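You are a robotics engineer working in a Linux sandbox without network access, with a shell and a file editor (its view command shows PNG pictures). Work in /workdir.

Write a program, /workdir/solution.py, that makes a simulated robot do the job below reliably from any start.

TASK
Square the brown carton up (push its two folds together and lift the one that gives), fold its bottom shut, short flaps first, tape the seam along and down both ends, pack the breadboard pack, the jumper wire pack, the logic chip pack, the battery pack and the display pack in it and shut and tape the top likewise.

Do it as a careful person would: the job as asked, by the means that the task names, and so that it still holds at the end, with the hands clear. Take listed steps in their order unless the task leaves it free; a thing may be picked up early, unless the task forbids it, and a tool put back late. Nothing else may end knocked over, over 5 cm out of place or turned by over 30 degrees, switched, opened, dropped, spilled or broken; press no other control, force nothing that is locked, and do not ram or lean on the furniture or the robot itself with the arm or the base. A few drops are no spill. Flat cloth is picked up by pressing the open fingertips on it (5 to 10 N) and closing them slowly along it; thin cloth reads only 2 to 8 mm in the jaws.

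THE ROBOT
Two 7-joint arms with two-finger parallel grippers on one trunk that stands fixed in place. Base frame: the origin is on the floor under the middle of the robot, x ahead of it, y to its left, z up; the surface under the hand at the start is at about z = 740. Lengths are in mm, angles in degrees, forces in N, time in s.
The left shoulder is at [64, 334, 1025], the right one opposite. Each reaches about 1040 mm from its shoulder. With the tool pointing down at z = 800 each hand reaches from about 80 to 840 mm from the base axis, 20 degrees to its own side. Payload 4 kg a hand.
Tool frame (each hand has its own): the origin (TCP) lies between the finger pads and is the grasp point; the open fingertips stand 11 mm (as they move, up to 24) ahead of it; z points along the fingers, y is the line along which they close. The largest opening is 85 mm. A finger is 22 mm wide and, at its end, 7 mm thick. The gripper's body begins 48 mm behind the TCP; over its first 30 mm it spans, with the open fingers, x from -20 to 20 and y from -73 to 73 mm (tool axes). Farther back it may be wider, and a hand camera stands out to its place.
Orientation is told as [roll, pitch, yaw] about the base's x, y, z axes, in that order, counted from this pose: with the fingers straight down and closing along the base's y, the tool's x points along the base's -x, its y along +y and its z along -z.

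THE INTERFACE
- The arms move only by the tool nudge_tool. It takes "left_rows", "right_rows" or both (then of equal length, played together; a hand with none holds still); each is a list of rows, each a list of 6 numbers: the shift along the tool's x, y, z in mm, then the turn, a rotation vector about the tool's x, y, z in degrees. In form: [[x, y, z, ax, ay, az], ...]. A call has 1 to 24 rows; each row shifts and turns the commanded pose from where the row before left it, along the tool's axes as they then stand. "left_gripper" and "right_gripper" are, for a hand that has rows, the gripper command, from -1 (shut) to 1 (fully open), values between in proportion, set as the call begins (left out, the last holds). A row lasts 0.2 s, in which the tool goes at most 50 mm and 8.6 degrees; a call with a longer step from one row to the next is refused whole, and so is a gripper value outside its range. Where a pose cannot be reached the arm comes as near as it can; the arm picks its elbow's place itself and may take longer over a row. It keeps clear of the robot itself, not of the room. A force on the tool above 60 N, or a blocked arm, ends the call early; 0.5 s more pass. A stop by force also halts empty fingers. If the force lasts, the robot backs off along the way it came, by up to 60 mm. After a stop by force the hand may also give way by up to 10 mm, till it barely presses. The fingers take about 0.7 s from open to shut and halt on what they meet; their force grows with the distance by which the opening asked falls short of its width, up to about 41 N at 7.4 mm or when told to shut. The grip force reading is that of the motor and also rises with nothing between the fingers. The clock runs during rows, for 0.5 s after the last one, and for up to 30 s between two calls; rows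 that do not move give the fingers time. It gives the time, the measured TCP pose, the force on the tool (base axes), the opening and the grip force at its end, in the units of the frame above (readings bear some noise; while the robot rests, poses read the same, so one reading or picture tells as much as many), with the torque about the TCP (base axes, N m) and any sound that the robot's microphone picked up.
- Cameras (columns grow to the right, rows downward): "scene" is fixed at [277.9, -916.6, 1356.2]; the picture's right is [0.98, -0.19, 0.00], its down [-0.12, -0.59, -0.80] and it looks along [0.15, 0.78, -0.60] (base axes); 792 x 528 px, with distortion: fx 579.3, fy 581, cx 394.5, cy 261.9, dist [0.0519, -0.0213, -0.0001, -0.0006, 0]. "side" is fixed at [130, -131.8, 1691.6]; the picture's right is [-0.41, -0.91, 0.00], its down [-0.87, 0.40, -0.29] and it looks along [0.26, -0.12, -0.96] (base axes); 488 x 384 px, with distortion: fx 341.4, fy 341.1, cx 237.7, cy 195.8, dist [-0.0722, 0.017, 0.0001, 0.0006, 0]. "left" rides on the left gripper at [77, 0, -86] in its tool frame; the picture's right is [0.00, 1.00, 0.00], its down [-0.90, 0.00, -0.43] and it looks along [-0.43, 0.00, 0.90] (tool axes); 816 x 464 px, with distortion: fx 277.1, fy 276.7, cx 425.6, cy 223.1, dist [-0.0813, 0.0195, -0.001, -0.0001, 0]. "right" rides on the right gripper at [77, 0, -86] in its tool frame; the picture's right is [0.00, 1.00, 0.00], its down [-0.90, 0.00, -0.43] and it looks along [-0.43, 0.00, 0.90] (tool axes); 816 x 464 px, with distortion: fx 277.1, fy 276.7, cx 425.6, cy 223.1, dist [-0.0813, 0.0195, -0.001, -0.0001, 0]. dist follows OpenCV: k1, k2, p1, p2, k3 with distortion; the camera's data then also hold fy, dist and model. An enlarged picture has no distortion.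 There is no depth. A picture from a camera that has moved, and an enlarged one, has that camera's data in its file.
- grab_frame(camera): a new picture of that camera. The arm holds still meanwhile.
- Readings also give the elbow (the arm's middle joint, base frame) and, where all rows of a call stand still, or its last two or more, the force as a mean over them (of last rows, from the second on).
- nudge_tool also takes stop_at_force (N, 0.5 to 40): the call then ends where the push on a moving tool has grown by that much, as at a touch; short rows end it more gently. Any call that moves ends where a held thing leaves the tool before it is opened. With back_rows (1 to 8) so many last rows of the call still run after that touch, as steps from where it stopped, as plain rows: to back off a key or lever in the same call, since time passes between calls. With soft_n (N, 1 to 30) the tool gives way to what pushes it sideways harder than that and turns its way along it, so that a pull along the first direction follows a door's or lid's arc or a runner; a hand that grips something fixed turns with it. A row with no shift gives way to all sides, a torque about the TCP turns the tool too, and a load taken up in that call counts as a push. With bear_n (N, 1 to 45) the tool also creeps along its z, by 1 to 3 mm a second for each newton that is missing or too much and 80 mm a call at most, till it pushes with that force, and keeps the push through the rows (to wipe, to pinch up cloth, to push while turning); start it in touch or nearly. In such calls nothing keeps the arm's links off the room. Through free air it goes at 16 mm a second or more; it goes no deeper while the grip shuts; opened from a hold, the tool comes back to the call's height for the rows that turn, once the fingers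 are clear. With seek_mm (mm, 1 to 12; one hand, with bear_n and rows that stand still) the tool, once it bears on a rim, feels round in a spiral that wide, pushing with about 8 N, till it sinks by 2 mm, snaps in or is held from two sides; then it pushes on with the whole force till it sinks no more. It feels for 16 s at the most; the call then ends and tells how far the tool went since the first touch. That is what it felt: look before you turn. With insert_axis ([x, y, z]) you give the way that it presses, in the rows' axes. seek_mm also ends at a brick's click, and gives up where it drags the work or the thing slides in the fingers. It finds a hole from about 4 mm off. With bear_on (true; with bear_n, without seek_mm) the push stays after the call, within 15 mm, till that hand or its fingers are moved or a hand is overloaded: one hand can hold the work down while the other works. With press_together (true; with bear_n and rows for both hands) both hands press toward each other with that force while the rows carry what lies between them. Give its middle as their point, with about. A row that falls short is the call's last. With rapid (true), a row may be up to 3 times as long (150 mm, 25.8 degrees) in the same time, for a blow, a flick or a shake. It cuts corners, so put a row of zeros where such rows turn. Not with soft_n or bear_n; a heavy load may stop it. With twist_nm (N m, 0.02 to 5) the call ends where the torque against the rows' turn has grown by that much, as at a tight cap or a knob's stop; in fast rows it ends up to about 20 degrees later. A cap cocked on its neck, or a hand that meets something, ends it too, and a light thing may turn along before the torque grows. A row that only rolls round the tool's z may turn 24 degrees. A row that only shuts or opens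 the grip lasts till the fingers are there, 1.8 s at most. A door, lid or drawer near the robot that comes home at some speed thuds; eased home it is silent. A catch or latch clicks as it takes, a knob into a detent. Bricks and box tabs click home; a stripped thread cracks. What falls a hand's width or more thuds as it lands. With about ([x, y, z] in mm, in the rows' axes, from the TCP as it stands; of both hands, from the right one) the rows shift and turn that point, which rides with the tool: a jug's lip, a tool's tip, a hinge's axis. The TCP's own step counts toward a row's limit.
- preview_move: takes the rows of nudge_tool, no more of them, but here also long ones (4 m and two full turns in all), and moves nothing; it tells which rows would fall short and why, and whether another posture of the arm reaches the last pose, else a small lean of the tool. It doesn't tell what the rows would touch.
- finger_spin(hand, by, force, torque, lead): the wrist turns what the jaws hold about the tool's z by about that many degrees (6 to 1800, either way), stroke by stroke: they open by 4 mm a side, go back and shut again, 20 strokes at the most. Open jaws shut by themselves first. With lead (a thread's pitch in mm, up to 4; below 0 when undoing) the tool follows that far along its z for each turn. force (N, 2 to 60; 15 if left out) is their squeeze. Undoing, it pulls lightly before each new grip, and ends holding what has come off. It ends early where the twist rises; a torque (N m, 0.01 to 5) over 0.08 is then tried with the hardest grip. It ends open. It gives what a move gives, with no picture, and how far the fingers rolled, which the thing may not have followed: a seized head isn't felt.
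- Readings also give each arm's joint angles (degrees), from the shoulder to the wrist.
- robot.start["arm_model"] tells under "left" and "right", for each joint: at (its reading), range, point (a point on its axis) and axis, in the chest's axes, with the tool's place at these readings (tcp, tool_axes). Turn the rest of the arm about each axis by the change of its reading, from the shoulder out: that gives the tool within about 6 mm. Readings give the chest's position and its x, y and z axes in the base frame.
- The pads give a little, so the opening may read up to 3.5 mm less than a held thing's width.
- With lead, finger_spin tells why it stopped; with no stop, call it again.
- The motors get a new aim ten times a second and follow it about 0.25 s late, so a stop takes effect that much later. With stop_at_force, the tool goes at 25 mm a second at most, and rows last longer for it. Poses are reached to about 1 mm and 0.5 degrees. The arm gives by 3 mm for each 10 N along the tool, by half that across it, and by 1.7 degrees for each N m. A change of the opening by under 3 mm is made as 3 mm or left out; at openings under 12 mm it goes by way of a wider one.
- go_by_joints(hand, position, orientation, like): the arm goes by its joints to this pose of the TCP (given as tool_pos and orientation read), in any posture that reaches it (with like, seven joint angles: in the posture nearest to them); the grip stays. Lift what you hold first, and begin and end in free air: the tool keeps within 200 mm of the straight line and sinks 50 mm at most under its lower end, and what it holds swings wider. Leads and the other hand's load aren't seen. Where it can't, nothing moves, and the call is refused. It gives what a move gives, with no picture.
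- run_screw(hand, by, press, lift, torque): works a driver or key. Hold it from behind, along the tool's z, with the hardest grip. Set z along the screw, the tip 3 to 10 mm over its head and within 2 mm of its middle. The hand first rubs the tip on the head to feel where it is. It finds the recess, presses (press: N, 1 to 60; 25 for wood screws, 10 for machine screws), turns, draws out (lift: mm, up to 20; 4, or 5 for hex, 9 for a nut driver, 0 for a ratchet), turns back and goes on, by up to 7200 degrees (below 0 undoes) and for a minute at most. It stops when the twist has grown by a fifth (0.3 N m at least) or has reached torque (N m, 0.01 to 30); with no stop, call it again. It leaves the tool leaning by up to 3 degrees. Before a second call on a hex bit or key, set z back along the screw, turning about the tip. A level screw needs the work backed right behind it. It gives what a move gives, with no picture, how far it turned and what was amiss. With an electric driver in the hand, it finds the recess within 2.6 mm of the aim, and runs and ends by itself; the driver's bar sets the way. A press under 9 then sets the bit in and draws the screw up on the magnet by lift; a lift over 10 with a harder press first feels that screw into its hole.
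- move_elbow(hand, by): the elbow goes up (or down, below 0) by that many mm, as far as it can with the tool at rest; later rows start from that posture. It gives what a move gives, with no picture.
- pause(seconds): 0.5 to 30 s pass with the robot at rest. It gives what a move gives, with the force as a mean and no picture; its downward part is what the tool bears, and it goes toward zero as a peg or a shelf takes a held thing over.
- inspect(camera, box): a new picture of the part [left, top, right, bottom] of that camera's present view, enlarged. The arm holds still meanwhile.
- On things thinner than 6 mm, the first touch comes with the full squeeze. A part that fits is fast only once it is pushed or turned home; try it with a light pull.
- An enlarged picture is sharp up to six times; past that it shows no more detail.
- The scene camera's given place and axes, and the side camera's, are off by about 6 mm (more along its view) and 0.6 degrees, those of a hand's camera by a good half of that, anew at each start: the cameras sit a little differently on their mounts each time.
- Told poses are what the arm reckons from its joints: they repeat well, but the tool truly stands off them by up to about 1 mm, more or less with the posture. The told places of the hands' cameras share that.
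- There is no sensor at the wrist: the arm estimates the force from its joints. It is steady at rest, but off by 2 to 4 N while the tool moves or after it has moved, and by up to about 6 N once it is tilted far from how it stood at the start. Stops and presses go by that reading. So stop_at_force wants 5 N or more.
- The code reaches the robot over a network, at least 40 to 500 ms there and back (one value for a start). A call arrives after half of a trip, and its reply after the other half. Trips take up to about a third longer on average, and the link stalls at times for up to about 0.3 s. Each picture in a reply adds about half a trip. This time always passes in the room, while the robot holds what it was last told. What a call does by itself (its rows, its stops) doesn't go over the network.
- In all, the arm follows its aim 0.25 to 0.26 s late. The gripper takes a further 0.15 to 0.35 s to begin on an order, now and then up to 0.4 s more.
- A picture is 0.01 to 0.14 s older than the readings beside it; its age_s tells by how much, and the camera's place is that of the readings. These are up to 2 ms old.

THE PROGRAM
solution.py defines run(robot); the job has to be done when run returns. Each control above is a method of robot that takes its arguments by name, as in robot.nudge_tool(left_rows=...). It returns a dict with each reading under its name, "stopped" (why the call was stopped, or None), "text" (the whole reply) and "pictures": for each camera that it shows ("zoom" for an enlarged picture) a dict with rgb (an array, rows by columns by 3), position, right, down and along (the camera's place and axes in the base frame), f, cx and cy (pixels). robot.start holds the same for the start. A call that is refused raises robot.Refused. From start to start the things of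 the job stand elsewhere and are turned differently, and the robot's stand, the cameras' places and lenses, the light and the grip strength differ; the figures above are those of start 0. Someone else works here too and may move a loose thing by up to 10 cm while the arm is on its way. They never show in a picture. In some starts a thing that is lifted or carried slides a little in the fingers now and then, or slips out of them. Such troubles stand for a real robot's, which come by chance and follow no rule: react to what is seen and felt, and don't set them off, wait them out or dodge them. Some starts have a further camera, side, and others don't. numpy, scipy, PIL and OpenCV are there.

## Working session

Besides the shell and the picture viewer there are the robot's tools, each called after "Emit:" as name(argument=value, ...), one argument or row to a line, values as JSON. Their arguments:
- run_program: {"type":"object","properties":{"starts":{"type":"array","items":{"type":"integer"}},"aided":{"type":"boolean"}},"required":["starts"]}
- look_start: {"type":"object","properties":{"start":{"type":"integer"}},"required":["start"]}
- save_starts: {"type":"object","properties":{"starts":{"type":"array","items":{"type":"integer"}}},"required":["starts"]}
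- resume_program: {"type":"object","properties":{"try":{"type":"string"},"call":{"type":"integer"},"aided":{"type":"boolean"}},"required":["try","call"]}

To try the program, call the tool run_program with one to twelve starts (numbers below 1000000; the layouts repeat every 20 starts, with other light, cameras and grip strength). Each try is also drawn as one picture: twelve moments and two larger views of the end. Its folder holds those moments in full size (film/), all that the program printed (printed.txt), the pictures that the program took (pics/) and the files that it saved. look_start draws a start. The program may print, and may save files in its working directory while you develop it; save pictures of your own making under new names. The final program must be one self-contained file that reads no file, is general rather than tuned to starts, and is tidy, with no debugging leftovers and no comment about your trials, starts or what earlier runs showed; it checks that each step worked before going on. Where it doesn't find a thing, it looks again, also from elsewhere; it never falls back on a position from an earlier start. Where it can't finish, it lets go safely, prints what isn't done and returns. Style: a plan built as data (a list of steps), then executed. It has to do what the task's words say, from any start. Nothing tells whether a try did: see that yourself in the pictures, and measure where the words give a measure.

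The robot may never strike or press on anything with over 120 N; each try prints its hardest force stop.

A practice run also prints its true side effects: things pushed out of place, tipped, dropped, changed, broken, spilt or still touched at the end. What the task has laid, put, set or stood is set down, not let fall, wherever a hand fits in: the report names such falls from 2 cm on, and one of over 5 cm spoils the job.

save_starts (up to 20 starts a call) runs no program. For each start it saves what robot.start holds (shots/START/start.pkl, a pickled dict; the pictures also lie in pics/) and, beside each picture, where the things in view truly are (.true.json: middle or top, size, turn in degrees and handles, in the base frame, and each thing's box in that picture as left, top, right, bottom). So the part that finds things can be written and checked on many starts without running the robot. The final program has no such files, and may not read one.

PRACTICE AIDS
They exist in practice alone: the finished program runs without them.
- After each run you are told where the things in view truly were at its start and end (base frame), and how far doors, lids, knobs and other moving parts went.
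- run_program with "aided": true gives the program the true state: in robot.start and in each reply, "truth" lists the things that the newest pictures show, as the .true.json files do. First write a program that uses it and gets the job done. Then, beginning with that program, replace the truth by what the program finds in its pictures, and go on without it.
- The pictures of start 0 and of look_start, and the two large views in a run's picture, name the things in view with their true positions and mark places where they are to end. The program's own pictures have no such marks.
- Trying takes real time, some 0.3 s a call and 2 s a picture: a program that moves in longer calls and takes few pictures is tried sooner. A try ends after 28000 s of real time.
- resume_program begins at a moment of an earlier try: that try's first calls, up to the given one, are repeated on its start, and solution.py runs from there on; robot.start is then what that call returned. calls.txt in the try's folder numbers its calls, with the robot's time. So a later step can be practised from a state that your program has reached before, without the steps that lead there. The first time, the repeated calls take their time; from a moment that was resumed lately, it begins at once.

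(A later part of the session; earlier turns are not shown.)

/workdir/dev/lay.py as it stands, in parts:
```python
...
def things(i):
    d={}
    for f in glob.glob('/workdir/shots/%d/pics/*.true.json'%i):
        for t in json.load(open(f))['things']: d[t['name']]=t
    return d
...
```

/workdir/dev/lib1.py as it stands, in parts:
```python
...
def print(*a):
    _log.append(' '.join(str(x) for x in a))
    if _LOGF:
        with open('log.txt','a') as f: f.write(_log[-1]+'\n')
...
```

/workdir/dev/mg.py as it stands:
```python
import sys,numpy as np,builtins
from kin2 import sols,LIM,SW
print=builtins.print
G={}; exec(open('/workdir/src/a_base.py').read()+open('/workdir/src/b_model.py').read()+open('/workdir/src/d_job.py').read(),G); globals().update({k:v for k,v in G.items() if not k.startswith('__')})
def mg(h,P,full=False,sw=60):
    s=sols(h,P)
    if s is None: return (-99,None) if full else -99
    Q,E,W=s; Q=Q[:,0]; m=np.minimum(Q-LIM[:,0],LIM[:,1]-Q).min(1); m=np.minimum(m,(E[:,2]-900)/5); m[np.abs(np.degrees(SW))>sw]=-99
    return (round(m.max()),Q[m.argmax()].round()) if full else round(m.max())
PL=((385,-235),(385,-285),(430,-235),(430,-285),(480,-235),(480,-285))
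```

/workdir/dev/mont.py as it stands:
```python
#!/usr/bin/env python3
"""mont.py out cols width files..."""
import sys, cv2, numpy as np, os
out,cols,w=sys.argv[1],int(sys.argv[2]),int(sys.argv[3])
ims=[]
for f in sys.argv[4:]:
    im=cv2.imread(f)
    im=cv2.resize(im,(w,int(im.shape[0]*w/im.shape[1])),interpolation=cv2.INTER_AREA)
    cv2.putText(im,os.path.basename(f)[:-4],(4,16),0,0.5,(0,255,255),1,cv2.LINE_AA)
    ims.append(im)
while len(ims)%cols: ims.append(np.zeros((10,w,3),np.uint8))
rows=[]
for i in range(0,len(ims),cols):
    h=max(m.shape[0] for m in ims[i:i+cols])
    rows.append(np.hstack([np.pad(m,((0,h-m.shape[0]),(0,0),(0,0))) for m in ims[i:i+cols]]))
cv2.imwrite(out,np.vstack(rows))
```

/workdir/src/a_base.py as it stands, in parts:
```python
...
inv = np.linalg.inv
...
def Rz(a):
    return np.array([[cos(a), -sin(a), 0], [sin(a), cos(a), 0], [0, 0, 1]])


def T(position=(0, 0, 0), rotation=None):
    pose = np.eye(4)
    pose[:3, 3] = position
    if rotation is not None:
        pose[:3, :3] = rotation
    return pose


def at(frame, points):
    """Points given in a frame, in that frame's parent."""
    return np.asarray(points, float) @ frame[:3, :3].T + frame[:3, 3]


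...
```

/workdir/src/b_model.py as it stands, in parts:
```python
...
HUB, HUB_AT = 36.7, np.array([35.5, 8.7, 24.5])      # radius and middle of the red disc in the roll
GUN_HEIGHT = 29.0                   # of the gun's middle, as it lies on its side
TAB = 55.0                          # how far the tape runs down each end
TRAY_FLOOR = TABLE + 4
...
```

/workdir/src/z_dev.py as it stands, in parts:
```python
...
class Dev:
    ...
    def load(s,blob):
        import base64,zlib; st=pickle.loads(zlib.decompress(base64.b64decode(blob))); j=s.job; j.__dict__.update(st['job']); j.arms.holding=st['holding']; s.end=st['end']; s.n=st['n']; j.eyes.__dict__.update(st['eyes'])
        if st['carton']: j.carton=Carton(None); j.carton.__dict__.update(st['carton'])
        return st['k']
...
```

View /workdir/view/a.png

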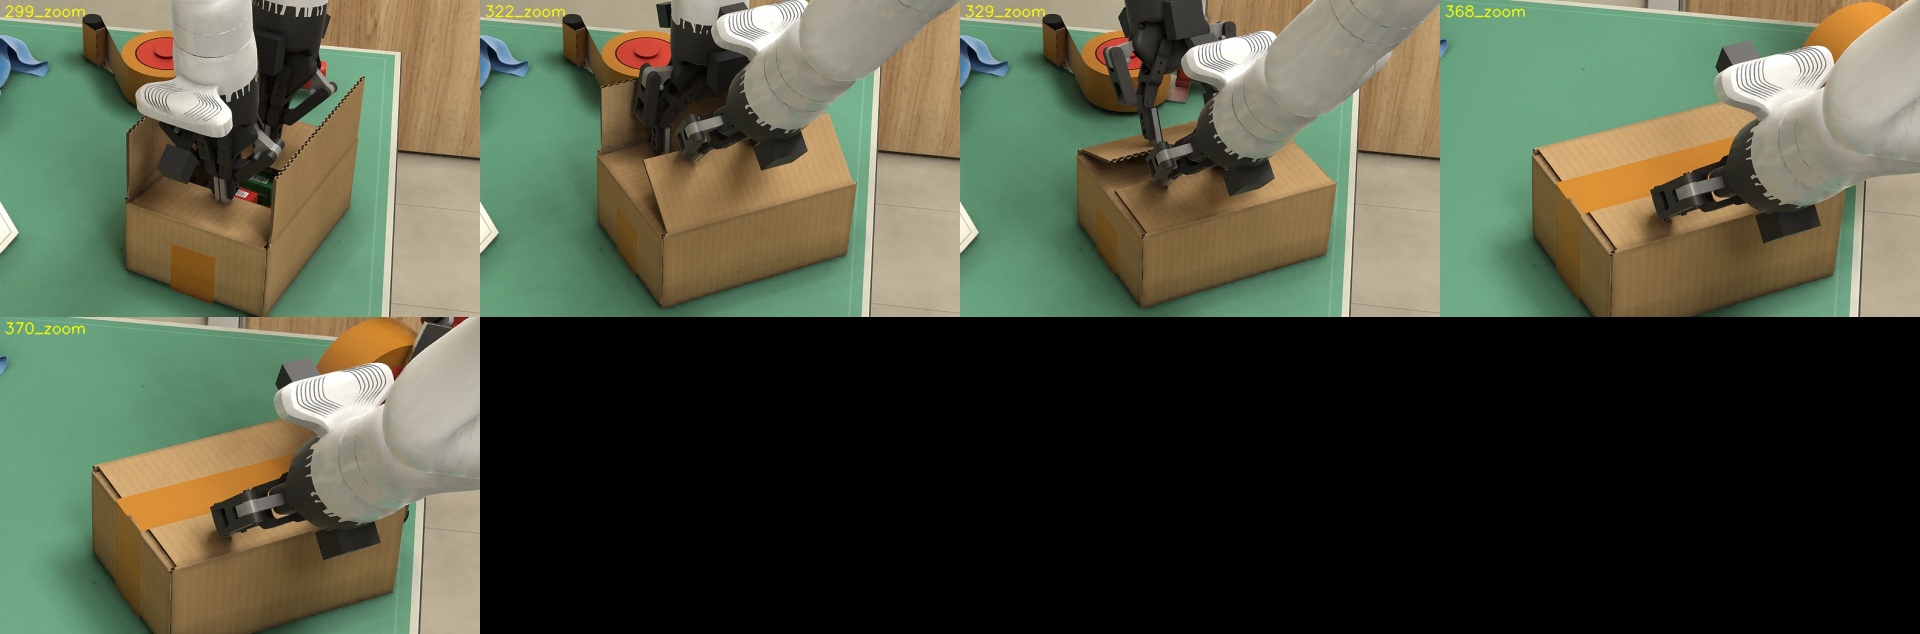

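```bash
cd /workdir && cat > /tmp/t.py <<'E'
import cv2
a=cv2.imread('runs/045_start2/film/00_0s.png'); print(a.shape)
h,w=a.shape[:2]
c=a[int(.2*h):int(.78*h),int(.07*w):int(.44*w)]
b=cv2.imread('runs/045_start2/pics/388_left.png')
c=cv2.resize(c,None,fx=3,fy=3,interpolation=cv2.INTER_CUBIC)
cv2.imwrite('view/a.png',c)
E
./py /tmp/t.py; ls view
```

```text
(400, 640, 3)
a.png
all_left.png
all_right.png
all_scene.png
all_side.png
```

View /workdir/view/a.png

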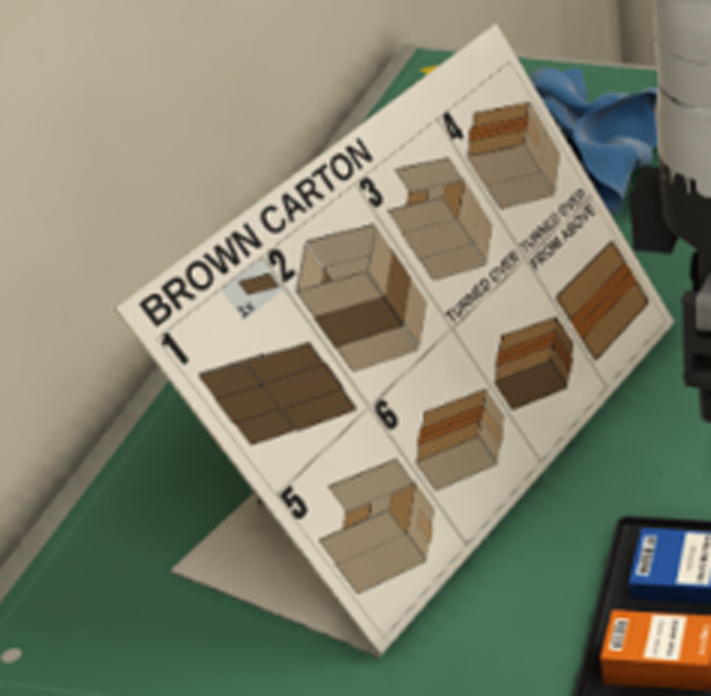

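```bash
cd /workdir && sed -i 's/^TAB = 55.0 /TAB = 45.0 /' src/b_model.py && ./py dev/lay.py && cat > /tmp/t.py <<'E'
from lay import *
from mg import *
for i in range(20):
    d=things(i); c=d['brown carton']; F=T([*c['centre'][:2],740],Rz(c['yaw']+90)); g=d['red tape gun']; G_=T(g['centre'],Rz(g['yaw'])); t=d['black goods tray']
    tc=np.array([at(T(t['centre'],Rz(t['yaw'])),[a*90,b*145,0]) for a in(-1,1) for b in (-1,1)])
    loc=at(inv(F),tc); hub=at(inv(F),at(G_,HUB_AT))
    print(i,c['centre'][:2],'psi',c['yaw']+90,'tray gap %.0f yaw %.0f ymin %.0f'%(loc[:,1].min()-106,t['yaw'],tc[:,1].min()),'gun gap %.0f v %.0f'%(-256-hub[1]-54,hub[0]),g['centre'][:2],g['yaw'],[ (n,x['centre'][:2],x['size'],x['yaw']) for n,x in d.items() if 'size' in x and 'centre' in x and not any(k in n for k in('carton','pack','gun','tray','module')) and x['centre'][0]<900 and abs(x['centre'][1]+250)<500])
E
./py /tmp/t.py | cut -c1-330
```

```text
0 [425.0, -276.0] psi 1.0 tray gap 30 yaw -102 ymin -138 gun gap 1 v 33 [427.0, -593.0] -4.0 []Traceback (most recent call last):
  File "/tmp/t.py", line 4, in <module>
    d=things(i); c=d['brown carton']; F=T([*c['centre'][:2],740],Rz(c['yaw']+90)); g=d['red tape gun']; G_=T(g['centre'],Rz(g['yaw'])); t=d['black goods tray']
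                                                                                     ~^^^^^^^^^^^^^^^^
KeyError: 'red tape gun'
```

View /workdir/view/a.png

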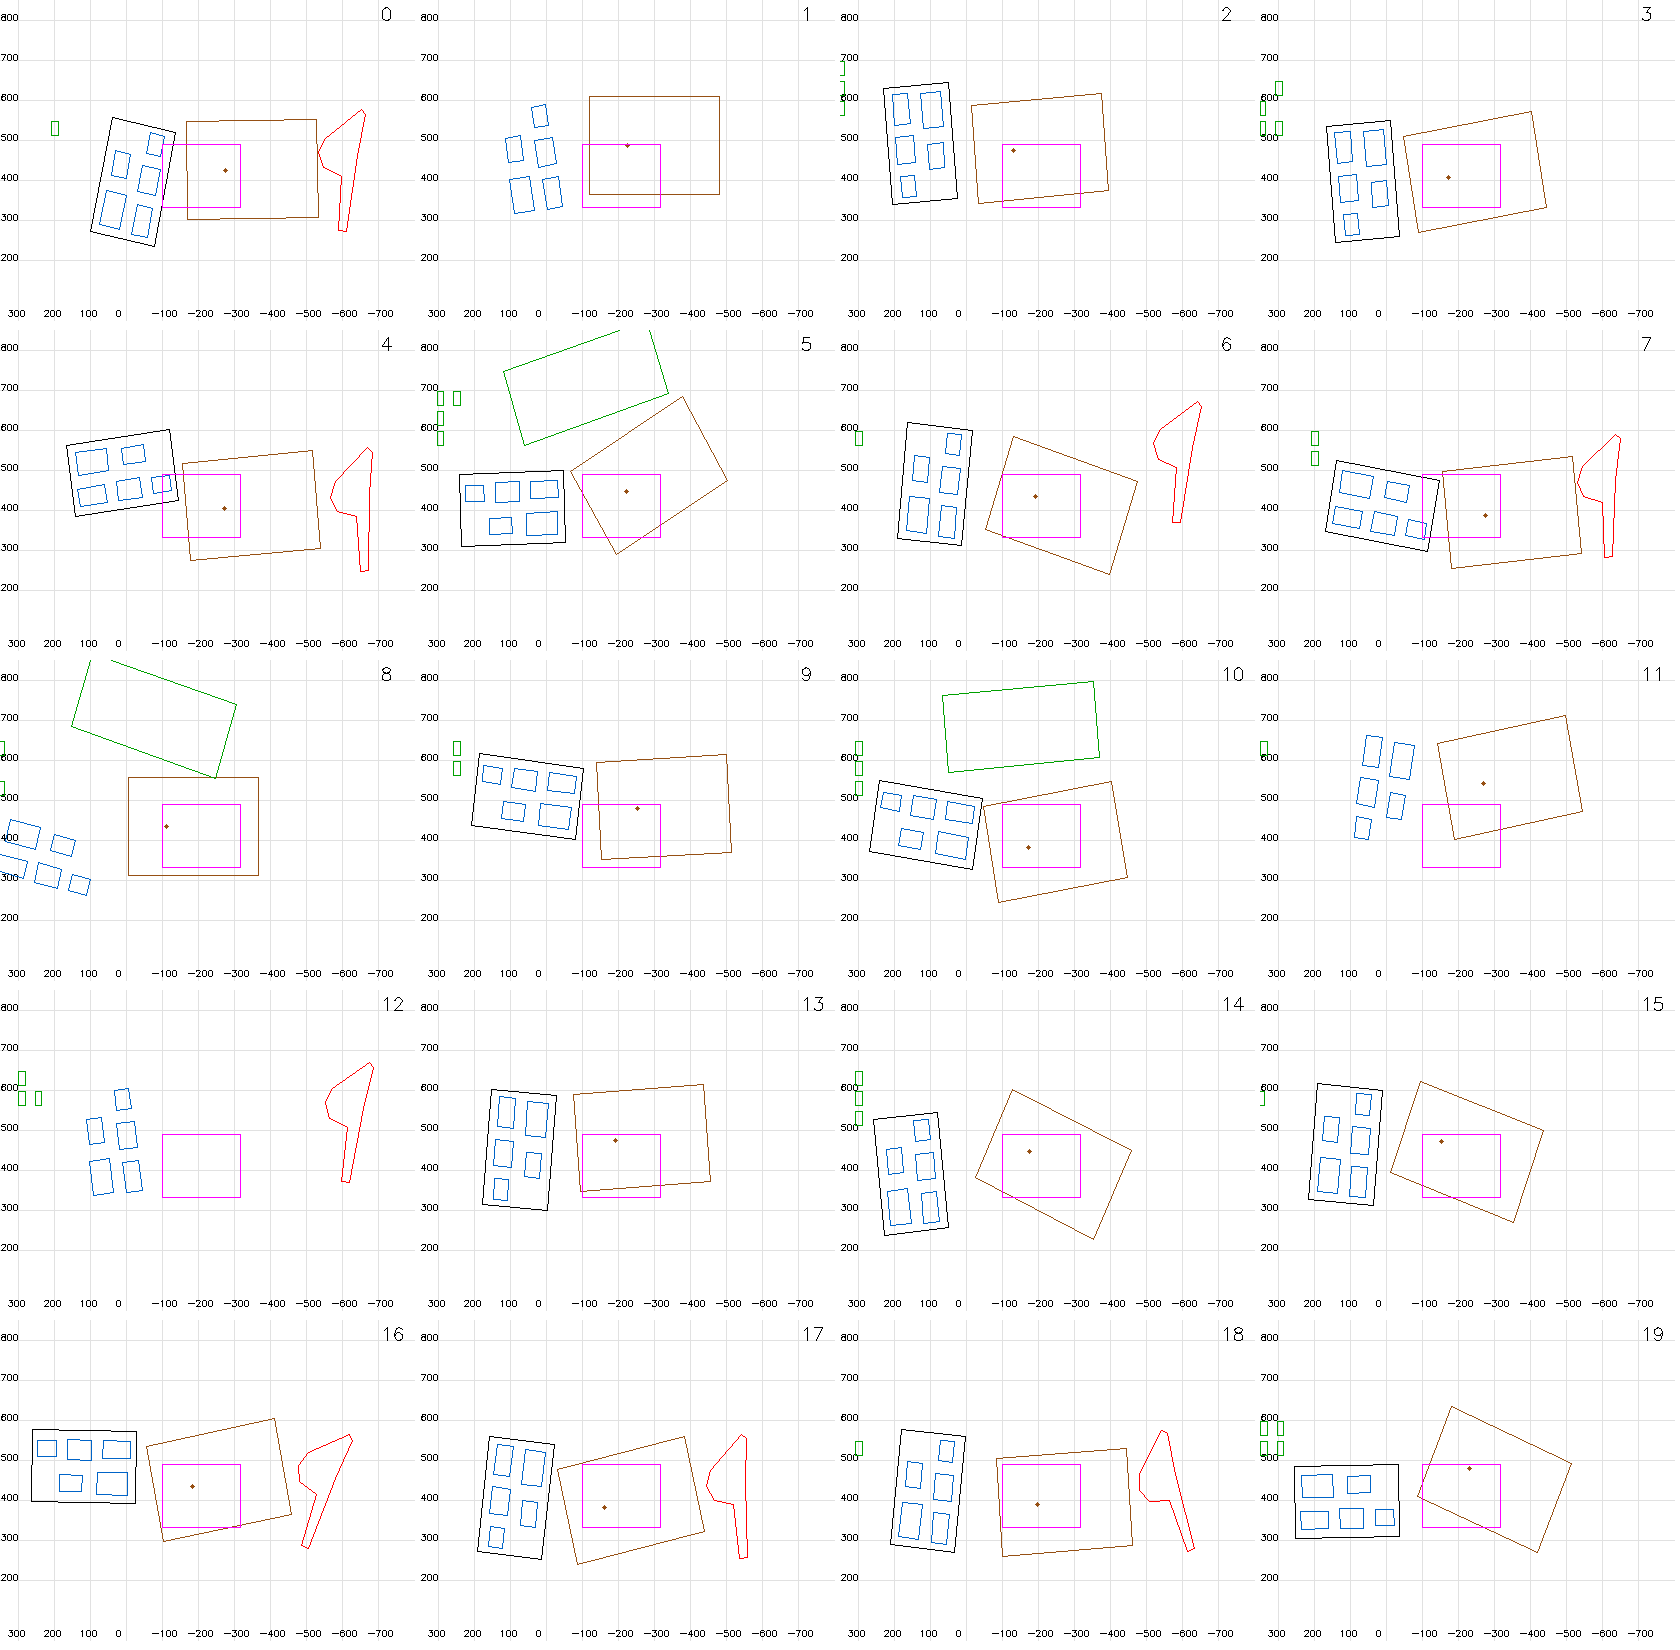

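```bash
cd /workdir && ls runs/044_start4/pics/*.png runs/044_start5/pics/*.png | tr '\n' ' '; cd runs; ../dev/mont.py ../view/a.png 4 480 $(for s in 4 5 11; do ls 044_start$s/pics/*.png | grep -v '/000' | grep -v scene | head -4; done)
```

```text
runs/044_start4/pics/000_left.png runs/044_start4/pics/000_right.png runs/044_start4/pics/000_scene.png runs/044_start4/pics/000_side.png runs/044_start4/pics/005_left.png runs/044_start4/pics/006_right.png runs/044_start4/pics/008_left.png runs/044_start4/pics/009_right.png runs/044_start4/pics/010_scene.png runs/044_start4/pics/012_left.png runs/044_start4/pics/015_left.png runs/044_start5/pics/000_left.png runs/044_start5/pics/000_right.png runs/044_start5/pics/000_scene.png runs/044_start5/pics/000_side.png runs/044_start5/pics/005_left.png runs/044_start5/pics/006_right.png runs/044_start5/pics/008_left.png runs/044_start5/pics/009_right.png runs/044_start5/pics/010_scene.png runs/044_start5/pics/012_left.png runs/044_start5/pics/014_left.png 
```

View /workdir/view/a.png

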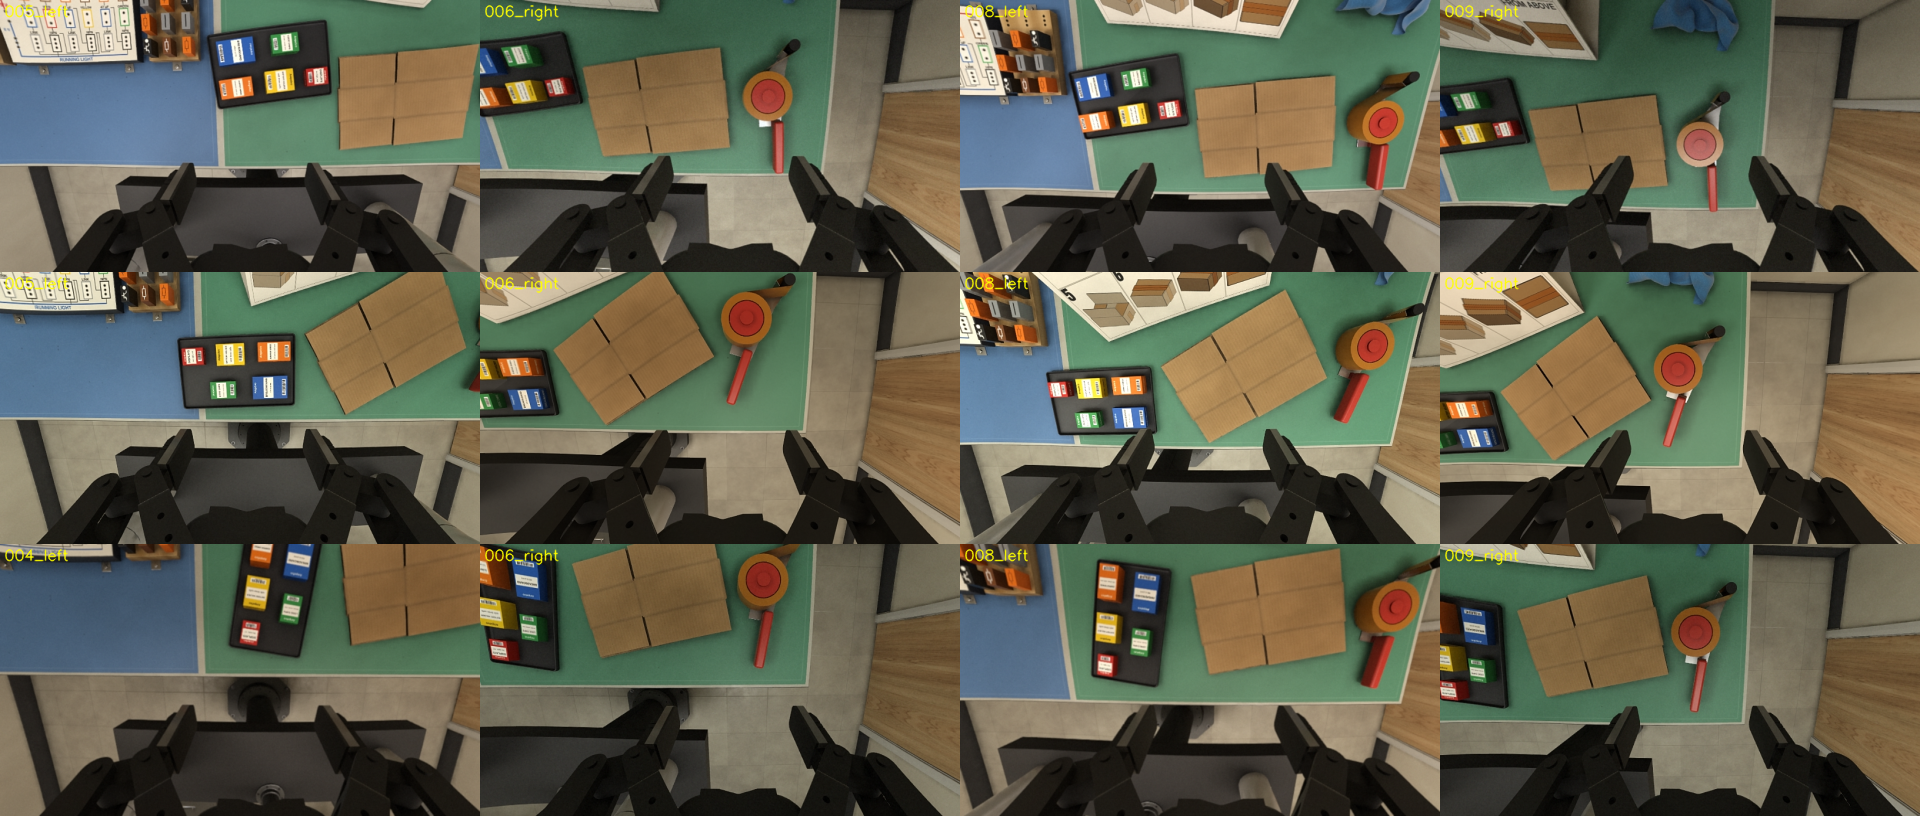

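```bash
cd /workdir/runs; ../dev/mont.py ../view/a.png 3 640 $(for n in 058 074 098 129 170 186 201; do ls 044_start13/pics/${n}_left.png; done) 045_start2/pics/{315,347}_left.png; python3 - <<'E'
import pickle,glob
for d in ['044_start13','044_start2','045_start2','042_start17']:
    try: K=pickle.load(open(d+'/kept.pkl','rb'))
    except Exception as e: print(d,e); continue
    print(d,[(k['n'],k['kind'][:4]) for k in K])
E
head -3 045_start2/calls.txt; tail -3 045_start2/calls.txt | cut -c1-200; cat 045_start2/pics/347_left.json | head -c 700
```

```text
044_start13 [(3, 'surv'), (4, 'surv'), (6, 'surv'), (7, 'surv'), (10, 'flat'), (12, 'gun'), (14, 'gun'), (27, 'gun'), (43, 'cart'), (55, 'cart'), (56, 'cart'), (65, 'cart'), (74, 'cart'), (75, 'cart'), (92, 'gun'), (94, 'gun'), (101, 'cart'), (134, 'gun'), (137, 'cart'), (151, 'cart'), (165, 'cart'), (174, 'cart'), (176, 'brea'), (178, 'brea'), (183, 'brea'), (188, 'brea'), (190, 'jump'), (192, 'jump')]
044_start2 [(3, 'surv'), (4, 'surv'), (6, 'surv'), (7, 'surv'), (10, 'flat'), (12, 'gun'), (14, 'gun'), (27, 'gun'), (42, 'cart'), (54, 'cart'), (55, 'cart'), (64, 'cart'), (73, 'cart'), (74, 'cart'), (92, 'gun'), (94, 'gun'), (101, 'cart'), (135, 'gun'), (138, 'cart'), (152, 'cart'), (166, 'cart'), (175, 'cart'), (177, 'brea'), (179, 'brea'), (184, 'brea'), (189, 'brea'), (191, 'jump'), (193, 'jump')]
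045_start2 [(177, 'brea'), (179, 'brea'), (184, 'brea'), (189, 'brea'), (191, 'jump'), (193, 'jump'), (195, 'jump'), (197, 'jump'), (202, 'jump'), (207, 'jump'), (209, 'logi'), (211, 'logi'), (216, 'logi'), (221, 'logi'), (223, 'batt'), (225, 'batt'), (230, 'batt'), (235, 'batt'), (237, 'disp'), (239, 'disp'), (244, 'disp'), (249, 'disp'), (251, 'cart'), (252, 'cart'), (263, 'cart'), (272, 'cart'), (273, 'cart'), (293, 'gun'), (295, 'gun'), (302, 'cart'), (336, 'gun'), (341, 'cart')]
042_start17 [(19, 'cart'), (31, 'cart'), (39, 'cart'), (48, 'cart'), (56, 'cart'), (76, 'gun'), (78, 'gun'), (84, 'cart')]
1 6.0 s go_by_joints
2 17.3 s go_by_joints
3 17.4 s grab_frame
340 665.8 s nudge_tool
341 665.9 s grab_frame
342 666.9 s nudge_tool
{"position": [405.1, -167.1, 1134.7], "right": [-0.9384, -0.3457, -0.0026], "down": [-0.3458, 0.9383, 0.0081], "along": [-0.0003, 0.0084, -1.0], "f": 277.1, "cx": 425.6, "cy": 223.1, "fy": 276.7, "dist": [-0.0813, 0.0195, -0.001, -0.0001, 0], "model": "radial", "age_s": 0.02}
```

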